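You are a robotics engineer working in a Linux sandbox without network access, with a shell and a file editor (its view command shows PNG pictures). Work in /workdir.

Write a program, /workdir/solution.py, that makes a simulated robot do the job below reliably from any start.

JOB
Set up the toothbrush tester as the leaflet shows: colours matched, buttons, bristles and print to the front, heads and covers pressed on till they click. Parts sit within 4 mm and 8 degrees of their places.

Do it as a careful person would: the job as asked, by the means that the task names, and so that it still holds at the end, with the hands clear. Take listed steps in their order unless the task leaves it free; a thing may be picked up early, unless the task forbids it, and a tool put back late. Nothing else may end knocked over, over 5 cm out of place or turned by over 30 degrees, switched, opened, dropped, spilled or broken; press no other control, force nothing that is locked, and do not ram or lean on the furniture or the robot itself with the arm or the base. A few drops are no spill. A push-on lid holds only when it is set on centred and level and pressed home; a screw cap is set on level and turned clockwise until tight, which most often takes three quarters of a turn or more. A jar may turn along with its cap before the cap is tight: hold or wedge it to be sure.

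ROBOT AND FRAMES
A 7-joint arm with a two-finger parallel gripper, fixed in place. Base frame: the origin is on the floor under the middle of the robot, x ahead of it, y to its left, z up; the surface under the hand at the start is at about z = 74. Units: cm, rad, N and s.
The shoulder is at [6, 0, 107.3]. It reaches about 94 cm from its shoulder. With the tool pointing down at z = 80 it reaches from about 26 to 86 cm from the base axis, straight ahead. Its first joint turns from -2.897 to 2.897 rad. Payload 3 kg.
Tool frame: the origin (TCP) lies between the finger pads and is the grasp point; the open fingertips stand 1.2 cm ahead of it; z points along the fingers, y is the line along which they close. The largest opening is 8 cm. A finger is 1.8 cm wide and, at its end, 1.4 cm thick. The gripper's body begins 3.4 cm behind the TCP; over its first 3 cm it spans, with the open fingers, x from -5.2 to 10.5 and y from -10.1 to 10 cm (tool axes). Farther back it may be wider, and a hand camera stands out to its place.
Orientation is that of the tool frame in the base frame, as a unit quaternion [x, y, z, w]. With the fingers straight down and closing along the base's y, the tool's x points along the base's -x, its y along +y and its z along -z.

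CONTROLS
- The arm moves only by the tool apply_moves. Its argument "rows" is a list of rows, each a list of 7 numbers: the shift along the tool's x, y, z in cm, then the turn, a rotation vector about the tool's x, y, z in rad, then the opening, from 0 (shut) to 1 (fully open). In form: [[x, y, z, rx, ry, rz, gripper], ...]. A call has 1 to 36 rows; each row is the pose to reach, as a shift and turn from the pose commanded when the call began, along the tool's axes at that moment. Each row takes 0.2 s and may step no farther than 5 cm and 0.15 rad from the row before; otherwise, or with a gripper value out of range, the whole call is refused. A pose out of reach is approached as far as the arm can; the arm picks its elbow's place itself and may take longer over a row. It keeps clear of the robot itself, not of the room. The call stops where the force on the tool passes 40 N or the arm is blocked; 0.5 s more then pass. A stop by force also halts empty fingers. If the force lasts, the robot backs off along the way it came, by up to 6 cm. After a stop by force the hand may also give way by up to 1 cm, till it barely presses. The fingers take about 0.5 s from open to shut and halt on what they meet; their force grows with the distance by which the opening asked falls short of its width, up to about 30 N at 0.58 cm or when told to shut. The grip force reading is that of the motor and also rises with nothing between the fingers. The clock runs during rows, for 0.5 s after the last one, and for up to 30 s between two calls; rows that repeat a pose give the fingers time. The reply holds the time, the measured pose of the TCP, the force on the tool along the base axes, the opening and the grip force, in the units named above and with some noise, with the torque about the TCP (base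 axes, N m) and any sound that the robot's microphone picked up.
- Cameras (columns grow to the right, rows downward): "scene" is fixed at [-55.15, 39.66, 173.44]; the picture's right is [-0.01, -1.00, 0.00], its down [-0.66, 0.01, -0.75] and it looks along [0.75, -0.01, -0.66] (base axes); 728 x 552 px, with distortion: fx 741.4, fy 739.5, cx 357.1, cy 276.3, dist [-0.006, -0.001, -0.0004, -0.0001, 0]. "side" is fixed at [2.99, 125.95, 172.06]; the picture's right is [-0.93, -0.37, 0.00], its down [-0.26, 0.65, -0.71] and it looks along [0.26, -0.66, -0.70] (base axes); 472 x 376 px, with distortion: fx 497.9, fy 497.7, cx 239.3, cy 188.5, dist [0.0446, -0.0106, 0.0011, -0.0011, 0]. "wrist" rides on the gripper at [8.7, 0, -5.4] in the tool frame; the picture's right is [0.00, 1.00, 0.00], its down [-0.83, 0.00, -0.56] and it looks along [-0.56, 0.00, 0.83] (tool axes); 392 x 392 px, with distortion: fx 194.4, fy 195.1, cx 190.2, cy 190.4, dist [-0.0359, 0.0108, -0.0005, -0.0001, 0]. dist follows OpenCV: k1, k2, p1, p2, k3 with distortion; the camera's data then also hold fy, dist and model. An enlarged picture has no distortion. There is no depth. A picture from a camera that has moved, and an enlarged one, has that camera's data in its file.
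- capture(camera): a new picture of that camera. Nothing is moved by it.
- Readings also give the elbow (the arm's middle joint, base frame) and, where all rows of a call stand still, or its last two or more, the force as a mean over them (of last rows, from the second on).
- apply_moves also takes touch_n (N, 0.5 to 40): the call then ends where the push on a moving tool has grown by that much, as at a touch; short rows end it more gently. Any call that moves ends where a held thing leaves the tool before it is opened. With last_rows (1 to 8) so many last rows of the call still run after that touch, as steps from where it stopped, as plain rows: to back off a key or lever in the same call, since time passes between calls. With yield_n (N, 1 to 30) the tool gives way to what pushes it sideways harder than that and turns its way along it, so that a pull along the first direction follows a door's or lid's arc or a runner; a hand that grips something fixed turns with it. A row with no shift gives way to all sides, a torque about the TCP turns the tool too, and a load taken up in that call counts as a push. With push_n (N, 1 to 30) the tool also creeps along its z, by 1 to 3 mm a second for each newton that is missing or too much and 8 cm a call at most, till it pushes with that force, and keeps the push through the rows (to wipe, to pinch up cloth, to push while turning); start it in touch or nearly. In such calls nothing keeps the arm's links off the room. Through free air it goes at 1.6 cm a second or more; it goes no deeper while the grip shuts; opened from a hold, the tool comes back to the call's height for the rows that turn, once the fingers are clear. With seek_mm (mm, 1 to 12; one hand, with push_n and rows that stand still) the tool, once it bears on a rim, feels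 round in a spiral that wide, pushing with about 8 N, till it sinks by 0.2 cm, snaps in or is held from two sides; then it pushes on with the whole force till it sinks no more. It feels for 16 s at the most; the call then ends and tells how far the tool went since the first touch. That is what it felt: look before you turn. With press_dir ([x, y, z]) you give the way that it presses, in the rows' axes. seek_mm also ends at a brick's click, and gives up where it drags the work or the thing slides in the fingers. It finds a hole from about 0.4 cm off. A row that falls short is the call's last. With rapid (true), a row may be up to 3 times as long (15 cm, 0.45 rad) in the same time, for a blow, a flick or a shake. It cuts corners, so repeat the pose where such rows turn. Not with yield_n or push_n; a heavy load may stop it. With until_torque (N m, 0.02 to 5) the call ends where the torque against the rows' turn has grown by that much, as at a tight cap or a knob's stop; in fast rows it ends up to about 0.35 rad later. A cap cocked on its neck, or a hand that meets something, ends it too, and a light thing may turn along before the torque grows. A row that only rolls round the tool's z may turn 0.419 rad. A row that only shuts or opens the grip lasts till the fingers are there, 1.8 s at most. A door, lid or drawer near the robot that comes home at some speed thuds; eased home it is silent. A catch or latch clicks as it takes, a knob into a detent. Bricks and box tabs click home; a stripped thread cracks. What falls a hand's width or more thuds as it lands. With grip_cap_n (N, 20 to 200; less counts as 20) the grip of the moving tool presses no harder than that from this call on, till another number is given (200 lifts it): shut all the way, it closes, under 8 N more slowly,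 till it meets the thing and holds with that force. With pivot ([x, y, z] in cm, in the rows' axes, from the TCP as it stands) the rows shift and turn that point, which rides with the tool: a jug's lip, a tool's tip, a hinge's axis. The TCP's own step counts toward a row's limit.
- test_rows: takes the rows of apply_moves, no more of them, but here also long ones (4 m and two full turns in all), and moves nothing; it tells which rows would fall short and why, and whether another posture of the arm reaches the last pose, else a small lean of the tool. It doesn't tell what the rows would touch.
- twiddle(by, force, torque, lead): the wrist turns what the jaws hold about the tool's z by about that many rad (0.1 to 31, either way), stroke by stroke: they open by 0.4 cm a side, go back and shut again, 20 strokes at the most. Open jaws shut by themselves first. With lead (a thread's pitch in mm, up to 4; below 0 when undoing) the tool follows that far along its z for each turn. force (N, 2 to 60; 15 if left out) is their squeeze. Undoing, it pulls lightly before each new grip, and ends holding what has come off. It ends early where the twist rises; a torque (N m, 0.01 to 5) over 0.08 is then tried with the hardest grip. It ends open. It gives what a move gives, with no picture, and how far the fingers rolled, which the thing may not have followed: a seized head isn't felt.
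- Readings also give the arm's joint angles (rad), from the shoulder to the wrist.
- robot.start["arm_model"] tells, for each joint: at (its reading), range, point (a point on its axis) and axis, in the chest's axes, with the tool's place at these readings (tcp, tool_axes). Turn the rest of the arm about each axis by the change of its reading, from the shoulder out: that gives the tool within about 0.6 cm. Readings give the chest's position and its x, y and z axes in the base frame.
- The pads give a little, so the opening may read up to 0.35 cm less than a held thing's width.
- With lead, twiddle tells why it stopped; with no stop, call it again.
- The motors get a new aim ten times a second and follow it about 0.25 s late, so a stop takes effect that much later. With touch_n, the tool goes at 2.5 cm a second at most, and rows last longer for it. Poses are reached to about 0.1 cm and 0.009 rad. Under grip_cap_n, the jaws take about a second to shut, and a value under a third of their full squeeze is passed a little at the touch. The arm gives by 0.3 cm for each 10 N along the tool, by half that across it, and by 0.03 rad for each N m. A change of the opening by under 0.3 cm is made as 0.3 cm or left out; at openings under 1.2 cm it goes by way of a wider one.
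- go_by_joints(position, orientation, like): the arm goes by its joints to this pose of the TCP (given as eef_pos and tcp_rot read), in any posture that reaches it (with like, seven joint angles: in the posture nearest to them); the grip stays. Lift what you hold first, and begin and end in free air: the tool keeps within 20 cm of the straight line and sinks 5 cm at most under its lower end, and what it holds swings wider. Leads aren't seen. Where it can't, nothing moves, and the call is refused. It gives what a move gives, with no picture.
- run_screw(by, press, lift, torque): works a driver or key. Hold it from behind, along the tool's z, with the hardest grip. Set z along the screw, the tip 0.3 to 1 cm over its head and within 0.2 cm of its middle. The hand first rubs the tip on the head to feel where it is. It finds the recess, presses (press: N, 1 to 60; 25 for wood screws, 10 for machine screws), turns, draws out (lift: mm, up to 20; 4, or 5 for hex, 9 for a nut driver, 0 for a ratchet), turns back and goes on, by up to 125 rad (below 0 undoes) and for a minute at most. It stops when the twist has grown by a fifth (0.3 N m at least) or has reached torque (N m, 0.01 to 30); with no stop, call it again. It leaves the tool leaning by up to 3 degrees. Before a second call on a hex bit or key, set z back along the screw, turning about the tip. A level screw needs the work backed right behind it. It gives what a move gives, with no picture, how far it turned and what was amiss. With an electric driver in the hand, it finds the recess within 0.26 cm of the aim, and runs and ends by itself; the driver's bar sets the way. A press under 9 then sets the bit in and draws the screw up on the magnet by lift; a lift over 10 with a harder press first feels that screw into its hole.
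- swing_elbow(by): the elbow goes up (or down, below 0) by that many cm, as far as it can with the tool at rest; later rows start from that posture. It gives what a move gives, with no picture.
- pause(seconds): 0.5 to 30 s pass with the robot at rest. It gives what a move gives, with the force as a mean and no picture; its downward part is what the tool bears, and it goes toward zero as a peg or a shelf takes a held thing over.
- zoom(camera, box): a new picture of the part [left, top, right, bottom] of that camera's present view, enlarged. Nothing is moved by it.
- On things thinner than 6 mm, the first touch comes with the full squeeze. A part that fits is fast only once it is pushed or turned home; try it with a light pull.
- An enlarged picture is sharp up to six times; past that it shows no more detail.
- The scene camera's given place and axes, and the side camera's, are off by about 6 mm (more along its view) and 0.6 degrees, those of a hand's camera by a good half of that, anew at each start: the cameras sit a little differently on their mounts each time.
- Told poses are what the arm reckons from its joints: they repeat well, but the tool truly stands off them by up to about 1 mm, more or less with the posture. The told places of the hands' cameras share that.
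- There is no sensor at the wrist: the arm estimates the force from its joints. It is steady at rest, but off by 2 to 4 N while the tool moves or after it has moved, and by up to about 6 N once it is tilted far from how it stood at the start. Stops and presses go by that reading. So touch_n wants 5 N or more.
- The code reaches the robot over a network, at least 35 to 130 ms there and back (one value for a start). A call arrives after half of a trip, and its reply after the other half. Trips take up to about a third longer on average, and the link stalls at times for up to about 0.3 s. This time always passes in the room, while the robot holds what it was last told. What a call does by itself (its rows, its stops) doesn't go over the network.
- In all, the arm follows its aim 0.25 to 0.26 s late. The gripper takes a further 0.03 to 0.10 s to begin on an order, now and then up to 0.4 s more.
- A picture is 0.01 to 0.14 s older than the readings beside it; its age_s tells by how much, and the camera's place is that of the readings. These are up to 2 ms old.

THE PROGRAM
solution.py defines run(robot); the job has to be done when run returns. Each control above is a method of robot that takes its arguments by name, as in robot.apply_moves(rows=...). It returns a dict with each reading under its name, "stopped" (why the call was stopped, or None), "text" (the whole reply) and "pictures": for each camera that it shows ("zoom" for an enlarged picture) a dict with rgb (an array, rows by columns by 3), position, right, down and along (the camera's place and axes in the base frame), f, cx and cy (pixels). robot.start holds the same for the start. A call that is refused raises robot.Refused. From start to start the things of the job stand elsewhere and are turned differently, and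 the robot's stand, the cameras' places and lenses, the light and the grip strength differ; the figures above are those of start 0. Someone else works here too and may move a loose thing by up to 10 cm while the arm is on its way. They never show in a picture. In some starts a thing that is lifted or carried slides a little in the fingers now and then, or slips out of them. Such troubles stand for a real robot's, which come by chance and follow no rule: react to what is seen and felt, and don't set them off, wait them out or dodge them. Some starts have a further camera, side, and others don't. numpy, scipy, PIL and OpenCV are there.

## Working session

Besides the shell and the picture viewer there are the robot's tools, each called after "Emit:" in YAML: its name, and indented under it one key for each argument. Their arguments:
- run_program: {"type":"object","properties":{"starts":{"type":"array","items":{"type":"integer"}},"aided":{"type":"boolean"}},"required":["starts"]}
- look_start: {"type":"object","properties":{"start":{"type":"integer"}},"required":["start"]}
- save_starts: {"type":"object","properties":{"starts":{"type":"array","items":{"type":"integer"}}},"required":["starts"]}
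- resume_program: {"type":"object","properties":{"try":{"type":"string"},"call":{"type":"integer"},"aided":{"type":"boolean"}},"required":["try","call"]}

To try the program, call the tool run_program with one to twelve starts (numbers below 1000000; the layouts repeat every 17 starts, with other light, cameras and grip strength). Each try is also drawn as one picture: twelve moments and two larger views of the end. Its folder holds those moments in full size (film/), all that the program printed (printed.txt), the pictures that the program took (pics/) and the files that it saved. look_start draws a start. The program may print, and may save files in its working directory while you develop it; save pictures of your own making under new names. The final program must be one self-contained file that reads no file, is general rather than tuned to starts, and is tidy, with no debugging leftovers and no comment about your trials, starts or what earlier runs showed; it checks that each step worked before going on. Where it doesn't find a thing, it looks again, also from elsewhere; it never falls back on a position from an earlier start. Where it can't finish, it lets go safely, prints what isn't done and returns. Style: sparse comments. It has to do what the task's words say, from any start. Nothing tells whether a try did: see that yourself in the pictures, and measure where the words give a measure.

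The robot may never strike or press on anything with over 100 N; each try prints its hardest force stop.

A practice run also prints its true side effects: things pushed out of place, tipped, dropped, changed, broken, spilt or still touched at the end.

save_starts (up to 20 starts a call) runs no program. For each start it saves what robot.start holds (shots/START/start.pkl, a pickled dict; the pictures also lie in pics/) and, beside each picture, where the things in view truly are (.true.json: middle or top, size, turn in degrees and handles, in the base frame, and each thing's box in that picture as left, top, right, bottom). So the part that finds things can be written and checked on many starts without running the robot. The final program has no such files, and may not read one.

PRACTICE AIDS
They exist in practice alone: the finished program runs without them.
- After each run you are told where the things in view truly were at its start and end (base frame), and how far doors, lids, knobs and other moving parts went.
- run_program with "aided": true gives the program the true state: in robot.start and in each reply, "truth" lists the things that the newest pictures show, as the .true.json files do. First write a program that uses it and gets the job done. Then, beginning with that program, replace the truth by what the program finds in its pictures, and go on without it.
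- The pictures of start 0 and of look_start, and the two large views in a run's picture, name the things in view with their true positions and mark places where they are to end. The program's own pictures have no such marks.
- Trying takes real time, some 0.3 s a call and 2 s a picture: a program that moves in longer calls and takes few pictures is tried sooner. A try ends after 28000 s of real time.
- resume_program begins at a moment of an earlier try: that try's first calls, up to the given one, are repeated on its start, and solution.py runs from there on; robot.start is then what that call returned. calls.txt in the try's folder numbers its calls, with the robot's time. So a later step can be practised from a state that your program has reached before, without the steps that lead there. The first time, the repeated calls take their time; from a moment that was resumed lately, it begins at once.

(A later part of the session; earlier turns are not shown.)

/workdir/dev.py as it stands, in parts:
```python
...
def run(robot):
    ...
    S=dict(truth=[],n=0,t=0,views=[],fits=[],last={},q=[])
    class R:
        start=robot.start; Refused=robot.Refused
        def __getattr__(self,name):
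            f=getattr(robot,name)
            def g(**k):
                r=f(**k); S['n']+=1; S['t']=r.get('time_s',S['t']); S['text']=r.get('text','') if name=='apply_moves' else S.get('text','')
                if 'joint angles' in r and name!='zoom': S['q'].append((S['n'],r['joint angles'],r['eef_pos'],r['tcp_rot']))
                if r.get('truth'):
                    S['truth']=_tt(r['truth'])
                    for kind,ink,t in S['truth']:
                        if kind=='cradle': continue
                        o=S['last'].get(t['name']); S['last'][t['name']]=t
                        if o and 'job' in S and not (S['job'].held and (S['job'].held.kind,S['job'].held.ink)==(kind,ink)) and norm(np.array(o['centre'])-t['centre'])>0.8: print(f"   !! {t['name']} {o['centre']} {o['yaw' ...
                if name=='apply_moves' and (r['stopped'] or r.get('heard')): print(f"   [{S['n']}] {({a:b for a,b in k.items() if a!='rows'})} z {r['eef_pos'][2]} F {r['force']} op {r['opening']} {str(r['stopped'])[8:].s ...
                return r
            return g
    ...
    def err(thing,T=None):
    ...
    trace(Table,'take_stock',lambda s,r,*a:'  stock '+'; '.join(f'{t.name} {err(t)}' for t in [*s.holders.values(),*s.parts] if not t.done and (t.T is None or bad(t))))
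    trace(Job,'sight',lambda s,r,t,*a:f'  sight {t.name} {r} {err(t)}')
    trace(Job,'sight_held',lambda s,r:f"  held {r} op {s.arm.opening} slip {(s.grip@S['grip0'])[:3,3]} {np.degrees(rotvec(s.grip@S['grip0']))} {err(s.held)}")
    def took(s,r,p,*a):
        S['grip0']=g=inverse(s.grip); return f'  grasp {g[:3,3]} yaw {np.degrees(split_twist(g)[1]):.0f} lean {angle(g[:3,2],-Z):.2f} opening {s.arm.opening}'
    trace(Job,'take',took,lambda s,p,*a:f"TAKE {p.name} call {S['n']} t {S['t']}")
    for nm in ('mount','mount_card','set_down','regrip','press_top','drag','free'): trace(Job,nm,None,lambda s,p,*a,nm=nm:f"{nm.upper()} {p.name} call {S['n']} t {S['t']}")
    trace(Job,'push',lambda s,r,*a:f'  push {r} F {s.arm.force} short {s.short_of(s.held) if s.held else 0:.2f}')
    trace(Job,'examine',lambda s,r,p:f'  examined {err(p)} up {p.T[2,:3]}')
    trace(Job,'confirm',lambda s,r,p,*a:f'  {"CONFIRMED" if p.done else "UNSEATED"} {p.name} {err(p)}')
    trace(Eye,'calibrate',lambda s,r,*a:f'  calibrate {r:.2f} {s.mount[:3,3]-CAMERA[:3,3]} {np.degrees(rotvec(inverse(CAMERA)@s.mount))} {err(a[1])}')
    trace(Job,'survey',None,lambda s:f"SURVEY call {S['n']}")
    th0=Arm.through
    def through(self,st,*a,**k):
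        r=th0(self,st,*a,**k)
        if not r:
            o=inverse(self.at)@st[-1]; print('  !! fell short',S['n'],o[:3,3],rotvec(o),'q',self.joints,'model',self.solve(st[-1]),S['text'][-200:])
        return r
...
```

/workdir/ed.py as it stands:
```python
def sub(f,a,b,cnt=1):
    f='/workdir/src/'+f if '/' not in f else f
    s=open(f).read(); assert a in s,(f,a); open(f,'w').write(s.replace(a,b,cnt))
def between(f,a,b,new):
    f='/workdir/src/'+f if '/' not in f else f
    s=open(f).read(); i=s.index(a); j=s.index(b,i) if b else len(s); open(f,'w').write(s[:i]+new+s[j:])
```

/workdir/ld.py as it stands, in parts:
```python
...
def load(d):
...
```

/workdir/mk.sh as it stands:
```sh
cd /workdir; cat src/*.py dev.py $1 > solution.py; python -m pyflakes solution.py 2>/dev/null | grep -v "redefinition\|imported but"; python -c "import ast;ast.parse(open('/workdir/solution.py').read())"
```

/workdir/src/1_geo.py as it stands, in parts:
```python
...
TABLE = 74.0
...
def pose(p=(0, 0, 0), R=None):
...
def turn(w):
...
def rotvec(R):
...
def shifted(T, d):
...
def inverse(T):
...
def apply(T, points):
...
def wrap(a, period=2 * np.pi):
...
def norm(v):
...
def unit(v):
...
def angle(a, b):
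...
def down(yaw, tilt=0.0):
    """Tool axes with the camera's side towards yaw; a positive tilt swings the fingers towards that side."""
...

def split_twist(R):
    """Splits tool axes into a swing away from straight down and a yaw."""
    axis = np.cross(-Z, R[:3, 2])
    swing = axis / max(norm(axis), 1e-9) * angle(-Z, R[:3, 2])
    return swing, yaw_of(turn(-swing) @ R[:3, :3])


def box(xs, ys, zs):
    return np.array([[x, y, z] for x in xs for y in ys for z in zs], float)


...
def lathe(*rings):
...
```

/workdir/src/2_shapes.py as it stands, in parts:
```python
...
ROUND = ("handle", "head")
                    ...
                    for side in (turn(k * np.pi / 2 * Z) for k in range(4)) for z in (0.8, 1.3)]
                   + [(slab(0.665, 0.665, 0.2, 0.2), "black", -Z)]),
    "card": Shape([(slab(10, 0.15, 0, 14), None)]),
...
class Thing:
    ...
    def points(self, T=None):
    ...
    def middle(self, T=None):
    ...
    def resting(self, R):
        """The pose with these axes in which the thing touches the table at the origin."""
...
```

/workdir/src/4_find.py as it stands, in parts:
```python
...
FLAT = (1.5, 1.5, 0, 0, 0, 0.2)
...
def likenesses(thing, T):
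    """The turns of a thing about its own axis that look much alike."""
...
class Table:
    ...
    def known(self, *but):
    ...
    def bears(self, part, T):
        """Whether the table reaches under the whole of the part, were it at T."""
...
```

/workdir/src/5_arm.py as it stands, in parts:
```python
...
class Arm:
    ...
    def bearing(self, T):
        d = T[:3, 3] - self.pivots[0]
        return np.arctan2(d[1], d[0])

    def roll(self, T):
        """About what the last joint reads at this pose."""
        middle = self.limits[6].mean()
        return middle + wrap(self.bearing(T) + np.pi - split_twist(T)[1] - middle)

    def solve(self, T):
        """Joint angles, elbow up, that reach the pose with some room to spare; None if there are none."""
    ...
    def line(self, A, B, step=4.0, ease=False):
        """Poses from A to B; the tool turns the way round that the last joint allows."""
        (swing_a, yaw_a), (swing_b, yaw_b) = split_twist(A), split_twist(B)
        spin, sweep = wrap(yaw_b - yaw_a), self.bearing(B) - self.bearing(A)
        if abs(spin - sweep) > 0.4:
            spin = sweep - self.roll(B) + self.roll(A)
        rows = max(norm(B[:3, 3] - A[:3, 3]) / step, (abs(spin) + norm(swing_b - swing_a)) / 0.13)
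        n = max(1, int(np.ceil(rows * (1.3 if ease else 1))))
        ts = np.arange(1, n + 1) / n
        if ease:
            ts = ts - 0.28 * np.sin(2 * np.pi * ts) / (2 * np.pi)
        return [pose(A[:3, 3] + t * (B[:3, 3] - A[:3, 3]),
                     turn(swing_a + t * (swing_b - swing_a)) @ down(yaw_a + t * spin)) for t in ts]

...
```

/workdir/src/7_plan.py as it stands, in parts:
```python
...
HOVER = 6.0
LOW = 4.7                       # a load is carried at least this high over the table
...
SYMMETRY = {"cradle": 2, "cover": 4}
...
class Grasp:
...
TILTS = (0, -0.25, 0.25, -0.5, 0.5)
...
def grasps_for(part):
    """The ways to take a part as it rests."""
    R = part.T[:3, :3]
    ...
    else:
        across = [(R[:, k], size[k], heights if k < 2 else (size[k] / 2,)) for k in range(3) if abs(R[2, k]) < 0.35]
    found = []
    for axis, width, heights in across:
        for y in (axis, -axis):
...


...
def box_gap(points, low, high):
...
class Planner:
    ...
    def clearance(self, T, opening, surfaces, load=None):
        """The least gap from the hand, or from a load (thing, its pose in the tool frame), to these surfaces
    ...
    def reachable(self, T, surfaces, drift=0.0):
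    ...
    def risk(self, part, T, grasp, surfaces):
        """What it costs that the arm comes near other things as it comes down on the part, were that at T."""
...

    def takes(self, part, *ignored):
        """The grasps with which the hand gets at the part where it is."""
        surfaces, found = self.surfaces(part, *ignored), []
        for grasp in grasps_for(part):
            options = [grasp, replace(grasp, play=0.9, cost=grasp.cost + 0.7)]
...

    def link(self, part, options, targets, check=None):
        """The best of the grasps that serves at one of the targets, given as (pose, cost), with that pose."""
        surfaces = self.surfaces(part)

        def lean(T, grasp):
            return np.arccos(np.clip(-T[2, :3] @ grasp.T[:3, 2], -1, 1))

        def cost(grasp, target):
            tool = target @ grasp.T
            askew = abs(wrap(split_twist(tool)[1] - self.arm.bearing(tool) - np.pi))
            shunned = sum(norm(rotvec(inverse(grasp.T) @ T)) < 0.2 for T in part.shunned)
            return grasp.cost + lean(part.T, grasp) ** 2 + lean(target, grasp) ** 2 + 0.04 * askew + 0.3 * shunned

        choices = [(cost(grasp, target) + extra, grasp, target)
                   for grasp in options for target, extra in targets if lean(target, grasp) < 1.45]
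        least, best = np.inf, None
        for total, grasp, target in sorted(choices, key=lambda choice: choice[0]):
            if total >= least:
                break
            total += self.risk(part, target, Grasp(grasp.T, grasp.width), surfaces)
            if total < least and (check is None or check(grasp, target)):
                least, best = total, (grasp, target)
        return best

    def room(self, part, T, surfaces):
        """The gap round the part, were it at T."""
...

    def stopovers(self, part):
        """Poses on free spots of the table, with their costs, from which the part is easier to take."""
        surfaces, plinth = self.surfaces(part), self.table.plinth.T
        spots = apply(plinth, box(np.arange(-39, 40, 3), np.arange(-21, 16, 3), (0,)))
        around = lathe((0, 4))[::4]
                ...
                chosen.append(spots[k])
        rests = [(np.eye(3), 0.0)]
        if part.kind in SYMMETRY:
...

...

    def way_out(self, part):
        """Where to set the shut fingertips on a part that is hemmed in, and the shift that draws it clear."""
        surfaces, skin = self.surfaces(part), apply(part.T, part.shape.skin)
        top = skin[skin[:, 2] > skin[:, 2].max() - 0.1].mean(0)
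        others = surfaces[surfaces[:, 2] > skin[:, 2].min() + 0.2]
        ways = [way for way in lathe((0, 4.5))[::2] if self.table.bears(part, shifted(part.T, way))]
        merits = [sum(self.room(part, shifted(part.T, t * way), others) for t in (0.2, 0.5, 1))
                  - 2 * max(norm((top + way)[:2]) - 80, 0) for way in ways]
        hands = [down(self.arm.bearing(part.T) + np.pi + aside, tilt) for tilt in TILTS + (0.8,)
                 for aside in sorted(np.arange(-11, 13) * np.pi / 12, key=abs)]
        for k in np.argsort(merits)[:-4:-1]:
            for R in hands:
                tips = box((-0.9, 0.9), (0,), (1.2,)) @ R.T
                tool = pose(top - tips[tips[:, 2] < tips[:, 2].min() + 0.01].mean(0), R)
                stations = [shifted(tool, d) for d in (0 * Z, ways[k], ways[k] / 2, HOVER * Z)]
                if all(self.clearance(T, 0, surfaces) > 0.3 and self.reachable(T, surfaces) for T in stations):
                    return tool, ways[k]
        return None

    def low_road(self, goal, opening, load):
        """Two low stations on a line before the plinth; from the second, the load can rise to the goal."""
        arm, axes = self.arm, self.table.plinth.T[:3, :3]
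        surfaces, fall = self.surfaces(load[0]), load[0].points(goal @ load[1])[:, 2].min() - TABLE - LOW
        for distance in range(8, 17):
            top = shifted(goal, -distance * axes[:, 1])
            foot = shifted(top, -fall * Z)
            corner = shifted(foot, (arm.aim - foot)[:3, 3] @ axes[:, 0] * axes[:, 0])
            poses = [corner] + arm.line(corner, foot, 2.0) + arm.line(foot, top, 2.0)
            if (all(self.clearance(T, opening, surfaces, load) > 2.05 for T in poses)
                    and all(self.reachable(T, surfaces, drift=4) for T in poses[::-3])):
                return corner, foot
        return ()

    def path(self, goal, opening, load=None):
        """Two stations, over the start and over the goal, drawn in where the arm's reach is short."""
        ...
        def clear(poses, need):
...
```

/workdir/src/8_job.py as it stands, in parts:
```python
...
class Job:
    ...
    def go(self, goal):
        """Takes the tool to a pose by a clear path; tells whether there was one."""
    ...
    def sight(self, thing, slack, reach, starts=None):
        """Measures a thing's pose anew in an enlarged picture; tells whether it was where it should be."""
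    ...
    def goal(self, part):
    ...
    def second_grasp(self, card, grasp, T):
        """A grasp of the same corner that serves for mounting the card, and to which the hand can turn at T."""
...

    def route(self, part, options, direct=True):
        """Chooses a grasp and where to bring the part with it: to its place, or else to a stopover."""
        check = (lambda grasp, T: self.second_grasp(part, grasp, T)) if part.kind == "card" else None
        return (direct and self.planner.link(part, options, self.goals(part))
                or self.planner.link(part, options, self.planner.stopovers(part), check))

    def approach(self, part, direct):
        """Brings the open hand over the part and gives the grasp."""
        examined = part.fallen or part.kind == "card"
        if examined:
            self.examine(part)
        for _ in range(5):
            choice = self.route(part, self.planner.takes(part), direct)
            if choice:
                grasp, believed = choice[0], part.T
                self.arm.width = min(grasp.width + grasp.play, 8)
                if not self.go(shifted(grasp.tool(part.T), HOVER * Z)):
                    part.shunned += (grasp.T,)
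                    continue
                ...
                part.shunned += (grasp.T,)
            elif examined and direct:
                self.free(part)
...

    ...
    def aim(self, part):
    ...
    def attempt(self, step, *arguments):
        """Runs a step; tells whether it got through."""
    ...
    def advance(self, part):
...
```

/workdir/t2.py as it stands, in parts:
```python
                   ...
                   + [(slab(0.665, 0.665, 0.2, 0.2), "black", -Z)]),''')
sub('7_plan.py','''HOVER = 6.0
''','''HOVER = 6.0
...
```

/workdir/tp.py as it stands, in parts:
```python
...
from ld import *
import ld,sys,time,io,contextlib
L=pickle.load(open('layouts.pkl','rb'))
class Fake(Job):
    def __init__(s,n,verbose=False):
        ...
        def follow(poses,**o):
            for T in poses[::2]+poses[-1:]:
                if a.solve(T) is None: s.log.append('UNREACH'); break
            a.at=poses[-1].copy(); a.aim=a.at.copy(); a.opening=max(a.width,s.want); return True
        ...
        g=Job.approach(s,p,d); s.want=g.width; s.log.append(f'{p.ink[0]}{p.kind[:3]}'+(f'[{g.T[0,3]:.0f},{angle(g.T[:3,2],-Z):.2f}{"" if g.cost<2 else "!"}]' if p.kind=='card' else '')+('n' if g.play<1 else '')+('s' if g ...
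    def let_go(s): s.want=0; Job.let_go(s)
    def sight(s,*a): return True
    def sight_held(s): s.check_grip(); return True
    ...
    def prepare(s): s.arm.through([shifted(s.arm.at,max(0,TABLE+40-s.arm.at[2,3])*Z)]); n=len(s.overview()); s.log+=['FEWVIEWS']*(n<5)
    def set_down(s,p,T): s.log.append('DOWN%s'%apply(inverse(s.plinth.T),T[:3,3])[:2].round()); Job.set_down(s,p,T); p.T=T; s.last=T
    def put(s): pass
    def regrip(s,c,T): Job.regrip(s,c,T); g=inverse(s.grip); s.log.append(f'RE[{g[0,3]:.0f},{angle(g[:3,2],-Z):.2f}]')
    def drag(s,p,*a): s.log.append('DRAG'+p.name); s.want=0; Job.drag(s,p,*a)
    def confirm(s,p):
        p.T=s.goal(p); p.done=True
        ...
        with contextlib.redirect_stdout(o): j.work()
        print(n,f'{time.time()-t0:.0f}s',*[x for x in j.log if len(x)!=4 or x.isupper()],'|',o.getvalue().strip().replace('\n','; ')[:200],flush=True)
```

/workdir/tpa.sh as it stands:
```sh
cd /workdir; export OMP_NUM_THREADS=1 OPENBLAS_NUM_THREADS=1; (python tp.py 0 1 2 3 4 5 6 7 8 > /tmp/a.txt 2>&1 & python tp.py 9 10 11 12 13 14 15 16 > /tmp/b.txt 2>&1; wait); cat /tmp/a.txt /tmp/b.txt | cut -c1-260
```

```bash
cd /workdir; sed -i 's/slab(0.665, 0.665, 0.2, 0.2)/slab(0.665, 0.665, 0.11, 0.11)/' src/2_shapes.py
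python - <<'E'
import sys; sys.path.insert(0,'/workdir')
from ed import *
between('7_plan.py','    def way_out(self','    def low_road','''    def way_out(self, part):
        """Where to set the shut fingertips on a part that is hemmed in, and the shift that draws it clear."""
        surfaces, skin = self.surfaces(part), apply(part.T, part.shape.skin)
        top = skin[skin[:, 2] > skin[:, 2].max() - 0.1].mean(0)
        others = surfaces[surfaces[:, 2] > skin[:, 2].min() + 0.2]
        ways = [way for way in lathe((0, 4.5))[::2] if self.table.bears(part, shifted(part.T, way))]
        merits = [sum(self.room(part, shifted(part.T, t * way), others) for t in (0.2, 0.5, 1))
                  - 2 * max(norm((top + way)[:2]) - 80, 0) for way in ways]
        hands = [down(self.arm.bearing(part.T) + np.pi + aside, tilt) for tilt in TILTS + (0.65, -0.65, 0.8, -0.8)
                 for aside in sorted(np.arange(-11, 13) * np.pi / 12, key=abs)]
        for k in np.argsort(merits)[:-4:-1]:
            for R in hands:
                tips = box((-0.9, 0.9), (0,), (1.2,)) @ R.T
                tips = tips[tips[:, 2] < tips[:, 2].min() + 0.01].mean(0)
                for lead in (0, 0.4):
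                    tool = pose(top + lead * unit(ways[k]) - tips, R)
                    stations = [shifted(tool, d) for d in (0 * Z, ways[k], ways[k] / 2, 1.5 * Z, HOVER * Z)]
                    if (all(self.clearance(T, 0, surfaces) > 0.6 for T in stations)
                            and all(self.reachable(T, surfaces) for T in stations)):
                        return tool, ways[k]
        return None

''')
sub('/workdir/tp.py','def confirm(s,p):','def confirm(s,p,*a):')
E
cat > tm.py <<'E'
# recoverability map: python tm.py kind seed count
from tp import *
kind=sys.argv[1]; rng=np.random.default_rng(int(sys.argv[2])); out=[]
only=[int(x) for x in sys.argv[4:]]
for it in range(int(sys.argv[3])):
    n=int(rng.integers(17)); j=Fake(n); t=j.table; k={'cradle':0,'handle':3,'head':6,'cover':9}[kind]+int(rng.integers(3))
    for p in t.parts[:k]: p.T=j.goal(p); p.done=True
    p=t.parts[k]; S=j.planner.surfaces(p); P=t.plinth.T
    while True:
        c=np.array(p.seat if kind=='cradle' else t.parts[k%3].seat)*(1,0,0)+(0,-9 if kind=='cover' and rng.random()<.6 else -2,0)+np.r_[rng.normal(0,6 if kind!='handle' else 9,2),0]
        tip={'cover':[1.57*X]*4+[0*X,np.pi*X],'cradle':[0*X,0*X,1.57*X,1.57*Y,2.7*X],'handle':[1.57*X],'head':[1.57*X]}[kind]; tip=tip[rng.integers(len(tip))]
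        R=turn(rng.uniform(0,7)*Z)@turn(tip)@turn((rng.uniform(0,7) if kind in ROUND else 0)*Z); T=p.resting(R); T=shifted(T,(apply(P,c)-p.middle(T))*(1,1,0))
        on=(abs(c[:2])<(12.2,5.7)).all()
        if on:
            if rng.random()<.6: continue
            T=shifted(T,3.02*Z)
        q=apply(inverse(P),p.points(T))
        if c[1]>-21 and j.planner.room(p,T,S[S[:,2]>TABLE+(3.05 if on else 0)])>0.02 and (on or min(box_gap(apply(inverse(o.T),apply(T,p.shape.skin)),o.shape.solids[0][0].min(0),o.shape.solids[0][0].max(0)) for o in t.known(p,t.leaflet))>0): break
    if only and it not in only: continue
    p.T=T; p.fallen=True; j.arm.at=pose((55*np.cos(j.arm.bearing(P)),55*np.sin(j.arm.bearing(P)),114),down(j.arm.bearing(P)+np.pi)); j.arm.aim=j.arm.at.copy()
    t0=time.time(); o=io.StringIO()
    with contextlib.redirect_stdout(o):
        while not p.done and p.tries<4:
            if not j.attempt(j.advance,p): j.attempt(j.survey)
    print(it,'OK ' if p.done else 'BAD',n,c[:2].round(1),'ON' if on else '',tip.round(1),f'{np.degrees(np.arctan2(*(inverse(P)@T)[1::-1,2])):.0f}',f'{time.time()-t0:.0f}s',*j.log[:8],'|',o.getvalue().strip().replace('\n','; ')[:70],flush=True)
E
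export OMP_NUM_THREADS=1 OPENBLAS_NUM_THREADS=1; (timeout 500 python tm.py cover 1 40 > /tmp/a.txt 2>&1 & timeout 500 python tm.py cover 2 40 > /tmp/b.txt 2>&1; wait); cat /tmp/a.txt /tmp/b.txt | cut -c1-180
```

```text
0 OK  8 [ 2.  -9.8]  [1.6 0.  0. ] 125 24s DRAGpink cover pcov t1.42 DOWN[-20. -13.] pcov t0.82 | 
1 BAD 5 [-5.6 -7.2]  [0. 0. 0.] 0 24s SURVEY SURVEY SURVEY SURVEY | the teal cover is hemmed in; the teal cover is hemmed in; the teal cov
2 OK  14 [ -1.  -11.9]  [1.6 0.  0. ] 99 3s pcov t1.42 gap3.9 | 
3 OK  7 [-1.5 -9. ]  [1.6 0.  0. ] 67 51s pcov t1.72 gap2.7 DOWN[-25. -13.] pcov t1.57 DOWN[-23. -11.] pcov t0.82 | 
4 OK  8 [-16.3 -13.3]  [1.6 0.  0. ] 66 30s pcov t1.42 DOWN[-20. -13.] pcov t0.82 | 
5 OK  9 [ 7.1 10.7]  [1.6 0.  0. ] -65 26s DRAGblack cover DRAGblack cover bcov t1.87 DOWN[ 37. -11.] bcov t1.27 gap1.8 | 
6 OK  7 [ 13.1 -15.4]  [0. 0. 0.] 0 1s bcov | 
7 BAD 14 [-7.5 -7.4]  [1.6 0.  0. ] -26 42s SURVEY SURVEY SURVEY SURVEY | the teal cover is hemmed in; the teal cover is hemmed in; the teal cov
8 BAD 7 [ 5.  -7.6]  [3.1 0.  0. ] -19 63s SURVEY SURVEY SURVEY SURVEY | the black cover is hemmed in; the black cover is hemmed in; the black 
9 OK  13 [  6.  -13.9]  [1.6 0.  0. ] -169 4s bcov t1.12 | 
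10 OK  15 [ -9.9 -10.9]  [1.6 0.  0. ] -140 4s tcov t1.27 | 
11 OK  15 [-17.6  -9.2]  [1.6 0.  0. ] -20 26s tcov t1.72 DOWN[  6. -14.] tcov t1.27 gap3.6 UNREACH UNREACH | 
12 OK  13 [  7.2 -10.6]  [0. 0. 0.] 0 2s bcov | 
13 OK  10 [ -7.6 -10.6]  [1.6 0.  0. ] 128 18s tcov t1.57 DOWN[-23. -11.] tcov t0.82 | 
14 OK  11 [18.3 -2.7]  [1.6 0.  0. ] 58 19s bcov t1.57 DOWN[-26. -11.] bcov t0.82 | 
15 OK  1 [  1.8 -16.5]  [0. 0. 0.] 0 1s bcov | 
16 OK  3 [-14.5 -15.6]  [1.6 0.  0. ] 8 3s tcov t1.27 gap3.6 | 
17 OK  3 [-5. -9.]  [0. 0. 0.] 0 4s DRAGblack cover bcov gap2.1 | 
18 BAD 11 [ 4.2 -5. ] ON [1.6 0.  0. ] -9 42s SURVEY SURVEY SURVEY SURVEY | the pink cover is hemmed in; the pink cover is hemmed in; the pink cov
19 OK  13 [-3.4 -9. ]  [1.6 0.  0. ] 133 16s DRAGpink cover pcov t1.57 gap3.9 DOWN[-24. -13.] pcov t0.82 | 
20 OK  12 [-6.8 -7.6]  [1.6 0.  0. ] 60 17s DRAGteal cover tcov t1.57 gap2.7 DOWN[-35.  11.] tcov t1.42 | 
21 OK  16 [-1.1 -8. ]  [1.6 0.  0. ] -87 3s tcov t1.27 gap2.5 UNREACH UNREACH | 
22 OK  9 [12.1 -8.4]  [1.6 0.  0. ] -1 7s DRAGpink cover pcov t0.82 | 
23 OK  4 [ 19.  -14.8]  [1.6 0.  0. ] -95 2s bcov t1.27 | 
24 OK  1 [ -0.8 -13. ]  [1.6 0.  0. ] 32 56s pcov t1.57 DOWN[-25. -13.] pcov t1.57 DOWN[-23. -13.] pcov t0.82 | 
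0 OK  14 [ -9.7 -11. ]  [0. 0. 0.] 0 2s tcov gap2.8 | 
1 OK  11 [-17.6 -19.4]  [1.6 0.  0. ] -3 2s tcov t1.27 gap3.4 | 
2 OK  16 [-14.6 -11.5]  [1.6 0.  0. ] -47 2s tcov t1.27 gap2.5 | 
3 OK  7 [  3.9 -10.2]  [1.6 0.  0. ] -163 9s pcov t1.57 gap3.5 DOWN[-23. -11.] pcov t0.82 | 
4 OK  2 [ -3.9 -15.4]  [1.6 0.  0. ] 151 3s tcov t1.27 | 
5 OK  7 [ 9.1 -9.1]  [1.6 0.  0. ] -175 9s pcov t1.57 gap3.6 DOWN[-23. -11.] pcov t0.82 | 
6 OK  14 [ -7.5 -14.3]  [1.6 0.  0. ] -92 8s pcov t1.42 gap3.9 UNREACH SURVEY UNREACH UNREACH JOINTS | there is no way to bring the pink cover
7 OK  11 [-13.2  -7.9]  [1.6 0.  0. ] 134 10s tcov t1.57 gap3.5 DOWN[-35. -11.] tcov t0.82 | 
8 OK  16 [ -6.9 -14. ]  [1.6 0.  0. ] 165 47s tcov t1.57 DOWN[-20. -12.] tcov t1.57 DOWN[-22. -12.] tcov t1.27 | 
9 OK  10 [-12.  -13.1]  [0. 0. 0.] 0 1s tcov | 
10 OK  5 [ 3.4 -8.3]  [1.6 0.  0. ] -137 6s DRAGteal cover tcov t1.27 gap3.4 | 
11 OK  7 [12.1 -4.2] ON [1.6 0.  0. ] 174 18s DRAGblack cover bcov t1.57 DOWN[-24. -13.] bcov t0.82 | 
12 OK  7 [-2.7  3.5] ON [1.6 0.  0. ] -44 58s DRAGpink cover pcov t1.57 DOWN[-25. -13.] pcov t1.57 DOWN[-23. -13.] pcov t0.82 | 
13 OK  14 [  9.  -11.3]  [1.6 0.  0. ] 92 14s bcov t1.57 gap2.9 DOWN[-18.  14.] bcov t0.97 | 
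14 OK  13 [-13.1 -11.9]  [1.6 0.  0. ] -127 3s tcov t1.27 gap3.3 | 
15 BAD 10 [-3.9 -9.5]  [3.1 0.  0. ] -177 305s tcov t3.14 DOWN[-24. -12.] tcov t3.14 DOWN[-24. -12.] tcov t3.14 DOWN[-24. -12.] tcov t3.14 DOWN[-24. -12.] | 
```

```bash
cd /workdir; pgrep -af "tm.py" ; cat > t2.py <<'E'
from ed import *
between('7_plan.py','        hands = [down(self.arm.bearing(part.T)','    def low_road','''        hands = [down(self.arm.bearing(part.T) + np.pi + aside, tilt) for tilt in (0, -0.15, 0.15, -0.4, 0.4, -0.65, 0.65)
                 for aside in sorted(np.arange(-11, 13) * np.pi / 12, key=abs)]
        for k in np.argsort(merits)[:-4:-1]:
            for R in hands:
                edges = box((-0.9, 0.9), (0,), (1.2,)) @ R.T
                edges = edges[edges[:, 2] < edges[:, 2].min() + 0.3]
                for lead in (0, 0.4, 0.8)[:1 + len(edges)]:
                    tool = pose(top + lead * unit(ways[k]) - edges.mean(0), R)
                    stations = [shifted(tool, d) for d in (0 * Z, ways[k], ways[k] / 2, 1.5 * Z, HOVER * Z)]
                    if (all(self.clearance(T, 0, surfaces) > 0.55 for T in stations)
                            and all(self.reachable(T, surfaces) for T in stations)):
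                        return tool, ways[k]
        return None

''')
between('7_plan.py','    def low_road','    def path(self','''    def low_road(self, goal, opening, load):
        """Two low stations on a line before the plinth; from the second, the load can rise beside the goal."""
        arm, axes, surfaces = self.arm, self.table.plinth.T[:3, :3], self.surfaces(load[0])
        for R in goal[:3, :3], arm.aim[:3, :3]:
            for distance in range(8, 15):
                top = pose(goal[:3, 3] - distance * axes[:, 1], R)
                foot = shifted(top, (TABLE + LOW - load[0].points(top @ load[1])[:, 2].min()) * Z)
                corner = shifted(foot, (arm.aim - foot)[:3, 3] @ axes[:, 0] * axes[:, 0])
                poses = [corner] + arm.line(corner, foot, 2.0) + arm.line(foot, top, 2.0)
                if (all(self.clearance(T, opening, surfaces, load) > 2.05 for T in poses)
                        and all(self.reachable(T, surfaces, drift=4) for T in poses[::-3])):
                    return corner, foot
        return ()

''')
between('7_plan.py','    def link(self','    def room(self','''    def link(self, part, options, targets, check=None):
        """The best of the grasps that serves at one of the targets, given as (pose, cost), with that pose."""
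        if not options or not targets:
            return None
        surfaces, holds = self.surfaces(part), np.array([grasp.T for grasp in options])
        tools = np.array([T for T, _ in targets])[:, None] @ holds
        shunned = [sum(norm(rotvec(inverse(hold) @ T)) < 0.2 for T in part.shunned) for hold in holds]
        costs = (lean_of(tools) ** 2 + lean_of(part.T @ holds) ** 2 + 0.3 * np.array(shunned)
                 + 0.04 * abs(wrap(twist_of(tools) - self.arm.bearing(tools) - np.pi))
                 + np.add.outer([cost for _, cost in targets], [grasp.cost for grasp in options]))
        lowest = (tools[..., 2, :3] @ box((-5.3, 10.6), (0,), (-3.4,)).T).min(-1) + tools[..., 2, 3]
        costs[(lean_of(tools) > 1.45) | (lowest < TABLE + 0.4)] = np.inf
        least, best = np.inf, None
        for i, k in zip(*np.unravel_index(np.argsort(costs, axis=None, kind="stable"), costs.shape)):
            if costs[i, k] >= least:
                break
            grasp, target = options[k], targets[i][0]
            total = costs[i, k] + self.risk(part, target, Grasp(grasp.T, grasp.width), surfaces)
            if total < least and (check is None or check(grasp, target)):
                least, best = total, (grasp, target)
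        return best

''')
between('1_geo.py','def split_twist','def box(','''def lean_of(R):
    """How far the fingers lean from straight down, for one set of tool axes or many."""
    return np.arccos(np.clip(-R[..., 2, 2], -1, 1))


def twist_of(R):
    """The yaw that is left of tool axes once their lean is taken out."""
    return np.arctan2(R[..., 1, 0] + R[..., 0, 1], R[..., 0, 0] - R[..., 1, 1])


def swing_of(R):
    axis = np.cross(-Z, R[:3, 2])
    return axis / max(norm(axis), 1e-9) * lean_of(R)


''')
sub('5_arm.py','''        d = T[:3, 3] - self.pivots[0]
        return np.arctan2(d[1], d[0])''','''        d = T[..., :3, 3] - self.pivots[0]
        return np.arctan2(d[..., 1], d[..., 0])''')
sub('5_arm.py','split_twist(T)[1]','twist_of(T)')
sub('5_arm.py','(swing_a, yaw_a), (swing_b, yaw_b) = split_twist(A), split_twist(B)','swing_a, yaw_a, swing_b, yaw_b = swing_of(A), twist_of(A), swing_of(B), twist_of(B)')
sub('/workdir/dev.py','split_twist(g)[1]','twist_of(g)')
between('7_plan.py','        rests = [(np.eye(3), 0.0)]','        found = []\n        for k, spot','''        tips = [(0.4, 1)] if part.kind in SYMMETRY else []
        if tips and part.T[2, 2] < -0.5:
            tips += [(1.57, 2), (2.2 if part.kind == "cover" else 1.95, 2.5)]
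        rests = [(np.eye(3), 0.0)] + [(turn(tip * axis), cost) for tip, cost in tips for axis in (X, -X, Y, -Y)]
        if part.T[2, 2] < 0.8 and part.kind != "card":
            rests.append((part.T[:3, :3], 5))
''')
sub('7_plan.py','np.arange(-21, 16, 3)','np.arange(-18, 16, 3)')
sub('/workdir/tp.py','Job.set_down(s,p,T); p.T=T; s.last=T','''Job.set_down(s,p,T); p.T=T; s.last=T
    def let_go(s):
        p=s.held; s.want=0; Job.let_go(s)
        if p.kind in SYMMETRY and p.T[2,3]<TABLE+4 and p.fallen:
            R=p.T[:3,:3]; k=np.argmax(abs(R[2])); d=R[:,k]*np.sign(R[2,k]); w=np.cross(d,Z); T=p.resting(turn(w/max(norm(w),1e-9)*angle(d,Z))@R); p.T=shifted(T,(p.middle()-p.middle(T))*(1,1,0))''')
sub('/workdir/tp.py','    def let_go(s): s.want=0; Job.let_go(s)\n','')
E
python t2.py; grep -n split_twist src/*.py *.py | grep -v "^solution\|^t2\|^exp\|^lib0\|^x[0-9]" | head; python - <<'E'
import sys; sys.path.insert(0,'/workdir')
from ld import *
R=turn((.4,-.7,0))@down(2.1); print(twist_of(R),swing_of(R))
E
export OMP_NUM_THREADS=1 OPENBLAS_NUM_THREADS=1; (timeout 500 python tm.py cover 1 45 > /tmp/a.txt 2>&1 & timeout 500 python tm.py cover 2 45 > /tmp/b.txt 2>&1; wait); cat /tmp/a.txt /tmp/b.txt | grep -c OK;  cat /tmp/a.txt /tmp/b.txt | grep "BAD\|UNRE\|3\.1 0\|Err\|line" | cut -c1-190
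```

```text
2.1 [ 0.4 -0.7  0. ]
74
7 OK  14 [-7.5 -7.4]  [1.6 0.  0. ] -26 13s DRAGteal cover UNREACH tcov t1.57 gap3.1 UNREACH UNREACH DOWN[-38.  -9.] UNREACH tcov t0.82 | 
8 OK  7 [ 5.  -7.6]  [3.1 0.  0. ] -19 17s DRAGblack cover bcov t2.84 gap2.2 DOWN[-25. -11.] bcov t1.42 gap2.9 | 
11 OK  15 [-17.6  -9.2]  [1.6 0.  0. ] -20 15s tcov t1.72 DOWN[  6. -14.] tcov t1.27 gap3.6 UNREACH UNREACH | 
18 BAD 11 [ 4.2 -5. ] ON [1.6 0.  0. ] -9 44s SURVEY SURVEY SURVEY SURVEY | the pink cover is hemmed in; the pink cover is hemmed in; the pink cov
21 OK  16 [-1.1 -8. ]  [1.6 0.  0. ] -87 3s tcov t1.27 gap2.5 UNREACH UNREACH | 
27 OK  10 [-10.6 -14.2]  [3.1 0.  0. ] 82 11s tcov t2.54 DOWN[-23. -12.] tcov t0.82 | 
28 BAD 15 [  3.7 -12.6]  [1.6 0.  0. ] -19 39s pcov t1.57 DOWN[  5. -15.] pcov t1.57 DOWN[  5. -15.] pcov t1.57 DOWN[  5. -15.] pcov t1.57 DOWN[  5. -15.] | 
32 BAD 7 [-12.   -1.2] ON [1.6 0.  0. ] 180 45s SURVEY SURVEY SURVEY SURVEY | the teal cover is hemmed in; the teal cover is hemmed in; the teal cov
38 OK  13 [  3.  -12.3]  [3.1 0.  0. ] 150 13s bcov t2.84 gap2.1 DOWN[-24. -11.] UNREACH bcov t1.12 | 
6 OK  14 [ -7.5 -14.3]  [1.6 0.  0. ] -92 4s pcov t1.42 gap3.9 UNREACH | 
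15 OK  10 [-3.9 -9.5]  [3.1 0.  0. ] -177 12s tcov t2.84 gap2.0 DOWN[-24. -11.] tcov t1.27 gap2.7 | 
19 OK  9 [ -6.6 -15.7]  [3.1 0.  0. ] -173 11s tcov t2.84 DOWN[ 37. -11.] UNREACH tcov t1.12 UNREACH | 
21 BAD 15 [-19.6  -3.9]  [3.1 0.  0. ] 61 49s DRAGteal cover tcov t2.54 DOWN[  7. -15.] tcov t1.57 DOWN[  7. -15.] tcov t1.57 DOWN[  7. -15.] tcov t1.57 | 
23 OK  16 [  4.3 -11.8]  [3.1 0.  0. ] 153 16s bcov t2.84 gap2.2 DOWN[-22. -13.] bcov t1.27 | 
26 OK  10 [ 12.9 -14.1]  [1.6 0.  0. ] -75 10s bcov t1.27 UNREACH | 
32 BAD 1 [-4.6  2.6] ON [1.6 0.  0. ] 148 36s SURVEY SURVEY SURVEY SURVEY | the pink cover is hemmed in; the pink cover is hemmed in; the pink cov
33 OK  9 [-7.4 -9.7]  [1.6 0.  0. ] 67 7s pcov t1.72 gap2.8 UNREACH UNREACH DOWN[ 37. -13.] pcov t0.82 | 
36 OK  2 [-3.4 -8.8]  [3.1 0.  0. ] 12 13s tcov t2.84 DOWN[-25.  10.] tcov t1.42 gap3.8 | 
40 BAD 1 [ 8.1 -5.5] ON [3.1 0.  0. ] 21 59s SURVEY SURVEY SURVEY SURVEY | the black cover is hemmed in; the black cover is hemmed in; the black 
```

```bash
cd /workdir; cat > t2.py <<'E'
from ed import *
between('8_job.py','    def route(self','    def approach(self','''    def route(self, part, options, direct=True):
        """Chooses a grasp and where to bring the part with it: to its place, or else to a stopover."""
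        planner, goals, verdicts = self.planner, self.goals(part), {}

        def helps(grasp, T):
            if part.kind == "card":
                return self.second_grasp(part, grasp, T)
            if T[2, 2] > 0.8 or not direct or norm(T[2, :3] - part.T[2, :3]) > 0.1:
                return True
            if id(T) not in verdicts:
                moved = replace(part, T=T)
                serving = [other for other in grasps_for(moved) if lean_of(other.T) < 1.45]
                verdicts[id(T)] = planner.link(part, planner.takes(moved, part, among=serving), goals)
            return verdicts[id(T)]

        return direct and planner.link(part, options, goals) or planner.link(part, options, planner.stopovers(part), helps)

''')
sub('7_plan.py','def takes(self, part, *ignored):','def takes(self, part, *ignored, among=None):')
sub('7_plan.py','for grasp in grasps_for(part):','for grasp in grasps_for(part) if among is None else among:')
sub('/workdir/tp.py',"s.log.append('UNREACH'); break","s.log.append('UNREACH'+(':'+'<'.join(f.name for f in traceback.extract_stack()[-2:-6:-1])+str(apply(inverse(t.plinth.T),T[:3,3]).round())+str(round(lean_of(T),2)) if os.environ.get('U') else '')); break")
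sub('/workdir/tp.py',"import ld,sys,","import traceback,ld,sys,")
E
python t2.py; export U=1 OMP_NUM_THREADS=1 OPENBLAS_NUM_THREADS=1; (timeout 500 python tm.py cover 1 45 7 11 21 28 38 3 24 > /tmp/a.txt 2>&1 & timeout 500 python tm.py cover 2 45 6 19 21 26 33 8 > /tmp/b.txt 2>&1; wait); cat /tmp/a.txt /tmp/b.txt | cut -c1-420
```

```text
3 OK  7 [-1.5 -9. ]  [1.6 0.  0. ] 67 17s pcov t1.72 gap2.7 DOWN[-23. -11.] pcov t0.82 | 
7 OK  14 [-7.5 -7.4]  [1.6 0.  0. ] -26 18s DRAGteal cover UNREACH:shift<drag<drag<free[ -8. -13.   7.]0.15 tcov t1.57 gap3.1 UNREACH:trim<take<advance<attempt[ -7. -11.   5.]0.15 UNREACH:shift<lift<take<advance[ -7. -11.   4.]0.15 DOWN[-38.  -9.] UNREACH:through<go<reach<set_down[ -8. -12.   5.]0.15 tcov t0.82 | 
11 OK  15 [-17.6  -9.2]  [1.6 0.  0. ] -20 18s tcov t1.72 DOWN[  6. -14.] tcov t1.27 gap3.6 UNREACH:trim<take<advance<attempt[  6. -16.   7.]0.3 UNREACH:through<go<mount<deliver[  6. -16.   6.]0.3 | 
21 OK  16 [-1.1 -8. ]  [1.6 0.  0. ] -87 3s tcov t1.27 gap2.5 UNREACH:trim<take<advance<attempt[-1. -9.  5.]0.3 UNREACH:shift<lift<take<advance[-1. -9.  4.]0.3 | 
24 OK  1 [ -0.8 -13. ]  [1.6 0.  0. ] 32 15s pcov t1.57 DOWN[-24. -13.] pcov t0.82 gap3.7 | 
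28 OK  15 [  3.7 -12.6]  [1.6 0.  0. ] -19 39s pcov t1.57 DOWN[-21. -13.] pcov t0.82 gap2.1 | 
38 OK  13 [  3.  -12.3]  [3.1 0.  0. ] 150 13s bcov t2.84 gap2.1 DOWN[-24. -11.] UNREACH:through<go<approach<approach[-24. -12.  10.]0.39 bcov t1.12 | 
6 OK  14 [ -7.5 -14.3]  [1.6 0.  0. ] -92 4s pcov t1.42 gap3.9 UNREACH:trim<take<advance<attempt[ -8. -15.   7.]0.15 | 
8 OK  16 [ -6.9 -14. ]  [1.6 0.  0. ] 165 17s tcov t1.57 DOWN[-20. -11.] tcov t1.27 | 
19 OK  9 [ -6.6 -15.7]  [3.1 0.  0. ] -173 11s tcov t2.84 DOWN[ 37. -11.] UNREACH:through<go<approach<approach[ 36. -12.  10.]0.41 tcov t1.12 UNREACH:through<go<reach<mount[ 36. -12.  17.]0.45 | 
21 OK  15 [-19.6  -3.9]  [3.1 0.  0. ] 61 34s DRAGteal cover tcov t2.54 DOWN[  7. -15.] tcov t1.57 DOWN[  7. -15.] tcov t1.42 gap3.5 | 
26 OK  10 [ 12.9 -14.1]  [1.6 0.  0. ] -75 9s bcov t1.27 UNREACH:through<go<reach<mount[  9. -13.   8.]0.3 | 
33 OK  9 [-7.4 -9.7]  [1.6 0.  0. ] 67 12s pcov t1.72 gap2.8 UNREACH:trim<take<advance<attempt[-7. -9.  3.]0.15 UNREACH:shift<lift<take<advance[-7. -9.  2.]0.15 DOWN[ 37. -13.] pcov t0.82 | 
```

```bash
cd /workdir; cat > t2.py <<'E'
from ed import *
between('8_job.py','                grasp, believed = choice[0], part.T','            elif examined and direct','''                grasp, believed, shunned = choice[0], part.T, part.shunned
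                self.arm.width, part.shunned = min(grasp.width + grasp.play, 8), (*shunned, grasp.T)
                if not self.go(shifted(grasp.tool(part.T), HOVER * Z)):
                    continue
                starts = None if examined else likenesses(part, part.T)
                if self.sight(part, (0.3, 0.3, 0, 0, 0, 0.03) if examined else FLAT, 0.6, starts):
                    change, part.shunned = inverse(believed) @ part.T, shunned
                    if norm(change[:3, 3]) < 0.6 and norm(rotvec(change)) < 0.2:
                        return grasp
                    continue
''')
sub('/workdir/dev.py',"                r=f(**k); S['n']+=1;","                if name=='apply_moves' and 'job' in S and globals().get('meddle'): meddle(S,k)\n                r=f(**k); S['n']+=1;")
sub('/workdir/dev.py',"""print('  !! fell short',S['n'],o[:3,3],rotvec(o),'q',self.joints,'model',self.solve(st[-1]),S['text'][-200:])""","""'left the tool' in S['text'] or print('  !! fell short',S['n'],o[:3,3],rotvec(o),'q',self.joints,'model',self.solve(st[-1]),S['text'][-120:].replace('\\n',' '))""")
sub('/workdir/dev.py',"""-> {t['centre']} {t['yaw']} tilt {t['tilt']}")""","""-> {t['centre']} {t['yaw']} tilt {t['tilt']} uv {uv(t['centre'])}")""")
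sub('/workdir/dev.py',"""    class R:""","""    def uv(p):
        T=S['job'].plinth.T; return None if T is None else apply(inverse(T),p).round(1)
    S['uv']=uv
    class R:""")
sub('/workdir/dev.py',"""f"   [{S['n']}] {({a:b for a,b in k.items() if a!='rows'})} z {r['eef_pos'][2]}""","""f"   [{S['n']}] {({a:b for a,b in k.items() if a not in ('rows','press_dir')})} uv {uv(r['eef_pos'])}""")
sub('/workdir/dev.py',"""f'  examined {err(p)} up {p.T[2,:3]}')""","""f'  examined {err(p)} up {p.T[2,:3]} uv {uv(p.middle())}')""")
E
python t2.py; cat > xd.py <<'E'

# forced drops (my own opening of the fingers), to test the recoveries
def meddle(S,k):
    j=S['job']; p=j.held
    if 'plan' not in S:
        rng=np.random.default_rng(int(abs(j.arm.at[:3,3]).sum()*1000+abs(j.eye.lens['f'])*1000)); S['plan']=PLAN(rng); print('PLAN',S['plan'])
    if not p or len(k)>1 or len(k['rows'])<2: return
    for item in S['plan']:
        idx,h=item
        if j.table.parts[idx] is not p: continue
        goal=j.goal(p)
        for i,r in enumerate(k['rows']):
            T=j.arm.aim@pose(r[:3],turn(r[3:6]))@j.grip; z=p.points(T)[:,2].min()-TABLE
            if (z>h if h else norm(T[:2,3]-goal[:2,3])<1.5 and T[2,3]>goal[2,3]+1.5):
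                rows=k['rows'][:30]; 
                if len(k['rows'])>30: return
                rows=[list(x) for x in rows]+[list(rows[-1]) for _ in range(max(0,i+7-len(rows)))]
                for x in rows[i:i+3]: x[6]=min(1,(j.arm.opening+2)/8)
                k['rows']=rows[:36]; S['plan'].remove(item); print(f"FORCED DROP {p.name} h {h} at uv {S['uv'](T[:3,3])}"); return
E
cat > xd1.py <<'E'
def PLAN(rng): return [(i,[0,int(rng.uniform(8,27)),int(rng.uniform(15,27))][rng.integers(3)]) for i in (9,10,11)]
E
sh mk.sh "xd.py xd1.py"; sh tpa.sh
```

```text
0 25s scar[9,0.00] DOWN[-27.   9.] RE[9,0.97] | the tester is set up
1 32s scar[9,0.00] DOWN[-39.  -6.] RE[9,0.97] | the tester is set up
2 22s wcra gap2.6 scar[9,0.00] DOWN[-24.   9.] RE[9,0.97] | the tester is set up
3 37s wcra gap2.6 scar[9,0.00] DOWN[-30. -12.] RE[9,0.97] | the tester is set up
4 18s scar[9,0.97] gap2.6 | the tester is set up
5 26s scar[9,0.00] gap3.9 DOWN[  6. -15.] RE[9,0.97] | the tester is set up
6 25s tcov gap4.0 scar[9,0.00] DOWN[ 39. -12.] RE[9,0.97] | the tester is set up
7 30s scar[9,0.00] DOWN[-39.  -6.] RE[9,0.97] | the tester is set up
8 42s DOWN[-21. -12.] DOWN[ 39. -12.] DOWN[-12. -12.] wcra t0.55 gap3.2 DOWN[-39. -12.] scar[9,0.97] | the tester is set up
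9 26s tcov gap3.3 scar[9,0.00] DOWN[ 36. -12.] RE[9,0.97] | the tester is set up
10 22s FEWVIEWS tcov gap3.6 scar[9,0.97] | the tester is set up
11 27s bcov t0.50 gap2.9 scar[9,0.00] DOWN[ 24. -12.] RE[9,0.97] | the tester is set up
12 33s DRAGblack cover bcov gap3.7 scar[9,0.00] DOWN[-36.  12.] RE[9,0.97] | the tester is set up
13 29s scar[9,0.00!]s DOWN[-24. -12.] RE[9,0.97] | the tester is set up
14 26s phea gap4.0 scar[9,0.00] DOWN[-39.  -9.] RE[9,0.97] | the tester is set up
15 26s wcra gap2.9 tcov gap3.9 DRAGpink cover scar[9,0.00] DOWN[  6. -15.] RE[9,0.97] | the tester is set up
16 32s DOWN[-21. -12.] scar[-9,0.00!] DOWN[-21. -12.] RE[-9,0.97] | the tester is set up
```

```bash
cd /workdir; cat > t.py <<'E'
from tp import *
for n in range(17):
    j=Fake(n); t=j.table
    for p in t.parts[:9]: p.T=j.goal(p); p.done=True
    lr=j.planner.low_road; out=[]
    def low(goal,o,load):
        r=lr(goal,o,load); out.append('-' if not r else str(apply(inverse(t.plinth.T),r[1][:3,3])[1].round(1))); return r
    j.planner.low_road=low; pa=j.planner.path
    def path(goal,o,load=None):
        r=pa(goal,o,load)
        if load: out.append('z%.0f'%(r[0][2,3]-74) if r else 'None')
        return r
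    j.planner.path=path
    for p in t.parts[9:12]: j.advance(p); out.append('|')
    print(n,*out,flush=True)
E
python t.py
```

```text
0 -15.5 z7 z7 z30 | -10.5 z6 z6 z30 | -14.5 z7 z7 z30 |
1 -14.5 z7 z7 z30 | -14.5 z7 z7 z30 | -14.5 z7 z7 z30 |
2 -14.5 z7 z7 z30 | -14.5 z8 z6 z30 | -14.5 z7 z7 z30 |
3 - z30 | -14.5 z7 z7 z30 | -14.5 z7 z7 z30 |
4 -14.5 z7 z7 z30 | -14.5 z7 z7 z30 | -14.5 z7 z7 z30 |
5 -10.5 z6 z6 z30 | -10.5 z6 z6 z30 | -14.5 z7 z7 z30 |
6 -10.5 z6 z6 z30 | -14.5 z7 z7 z30 | -14.5 z7 z7 z30 |
7 -14.5 z7 z7 z30 | -10.5 z6 z6 z30 | -14.5 z6 z6 z30 |
8 -14.5 z7 z7 z30 | -9.5 z7 z7 z30 | -14.5 z7 z7 z30 |
9 - z30 | -14.5 z7 z7 z30 | -15.5 z7 z7 z30 |
10 -10.5 z6 z6 z30 | -14.5 z7 z7 z30 | -9.5 z7 z7 z30 |
11 -14.5 z7 z7 z30 | -14.5 z7 z7 z30 | -12.5 z18 z7 z30 |
12 -14.5 z7 z7 z30 | -14.5 z7 z7 z30 | -10.5 z6 z6 z30 |
13 -14.5 z7 z7 z30 | -10.5 z6 z6 z30 | -10.5 z6 z6 z30 |
14 -12.5 z6 z6 z30 | -12.5 z6 z6 z30 | -14.5 z7 z7 z30 |
15 -10.5 z6 z6 z30 | -10.5 z6 z6 z30 | -14.5 z7 z7 z30 |
16 -10.5 z6 z6 z30 | -10.5 z6 z6 z30 | -14.5 z7 z7 z30 |
```

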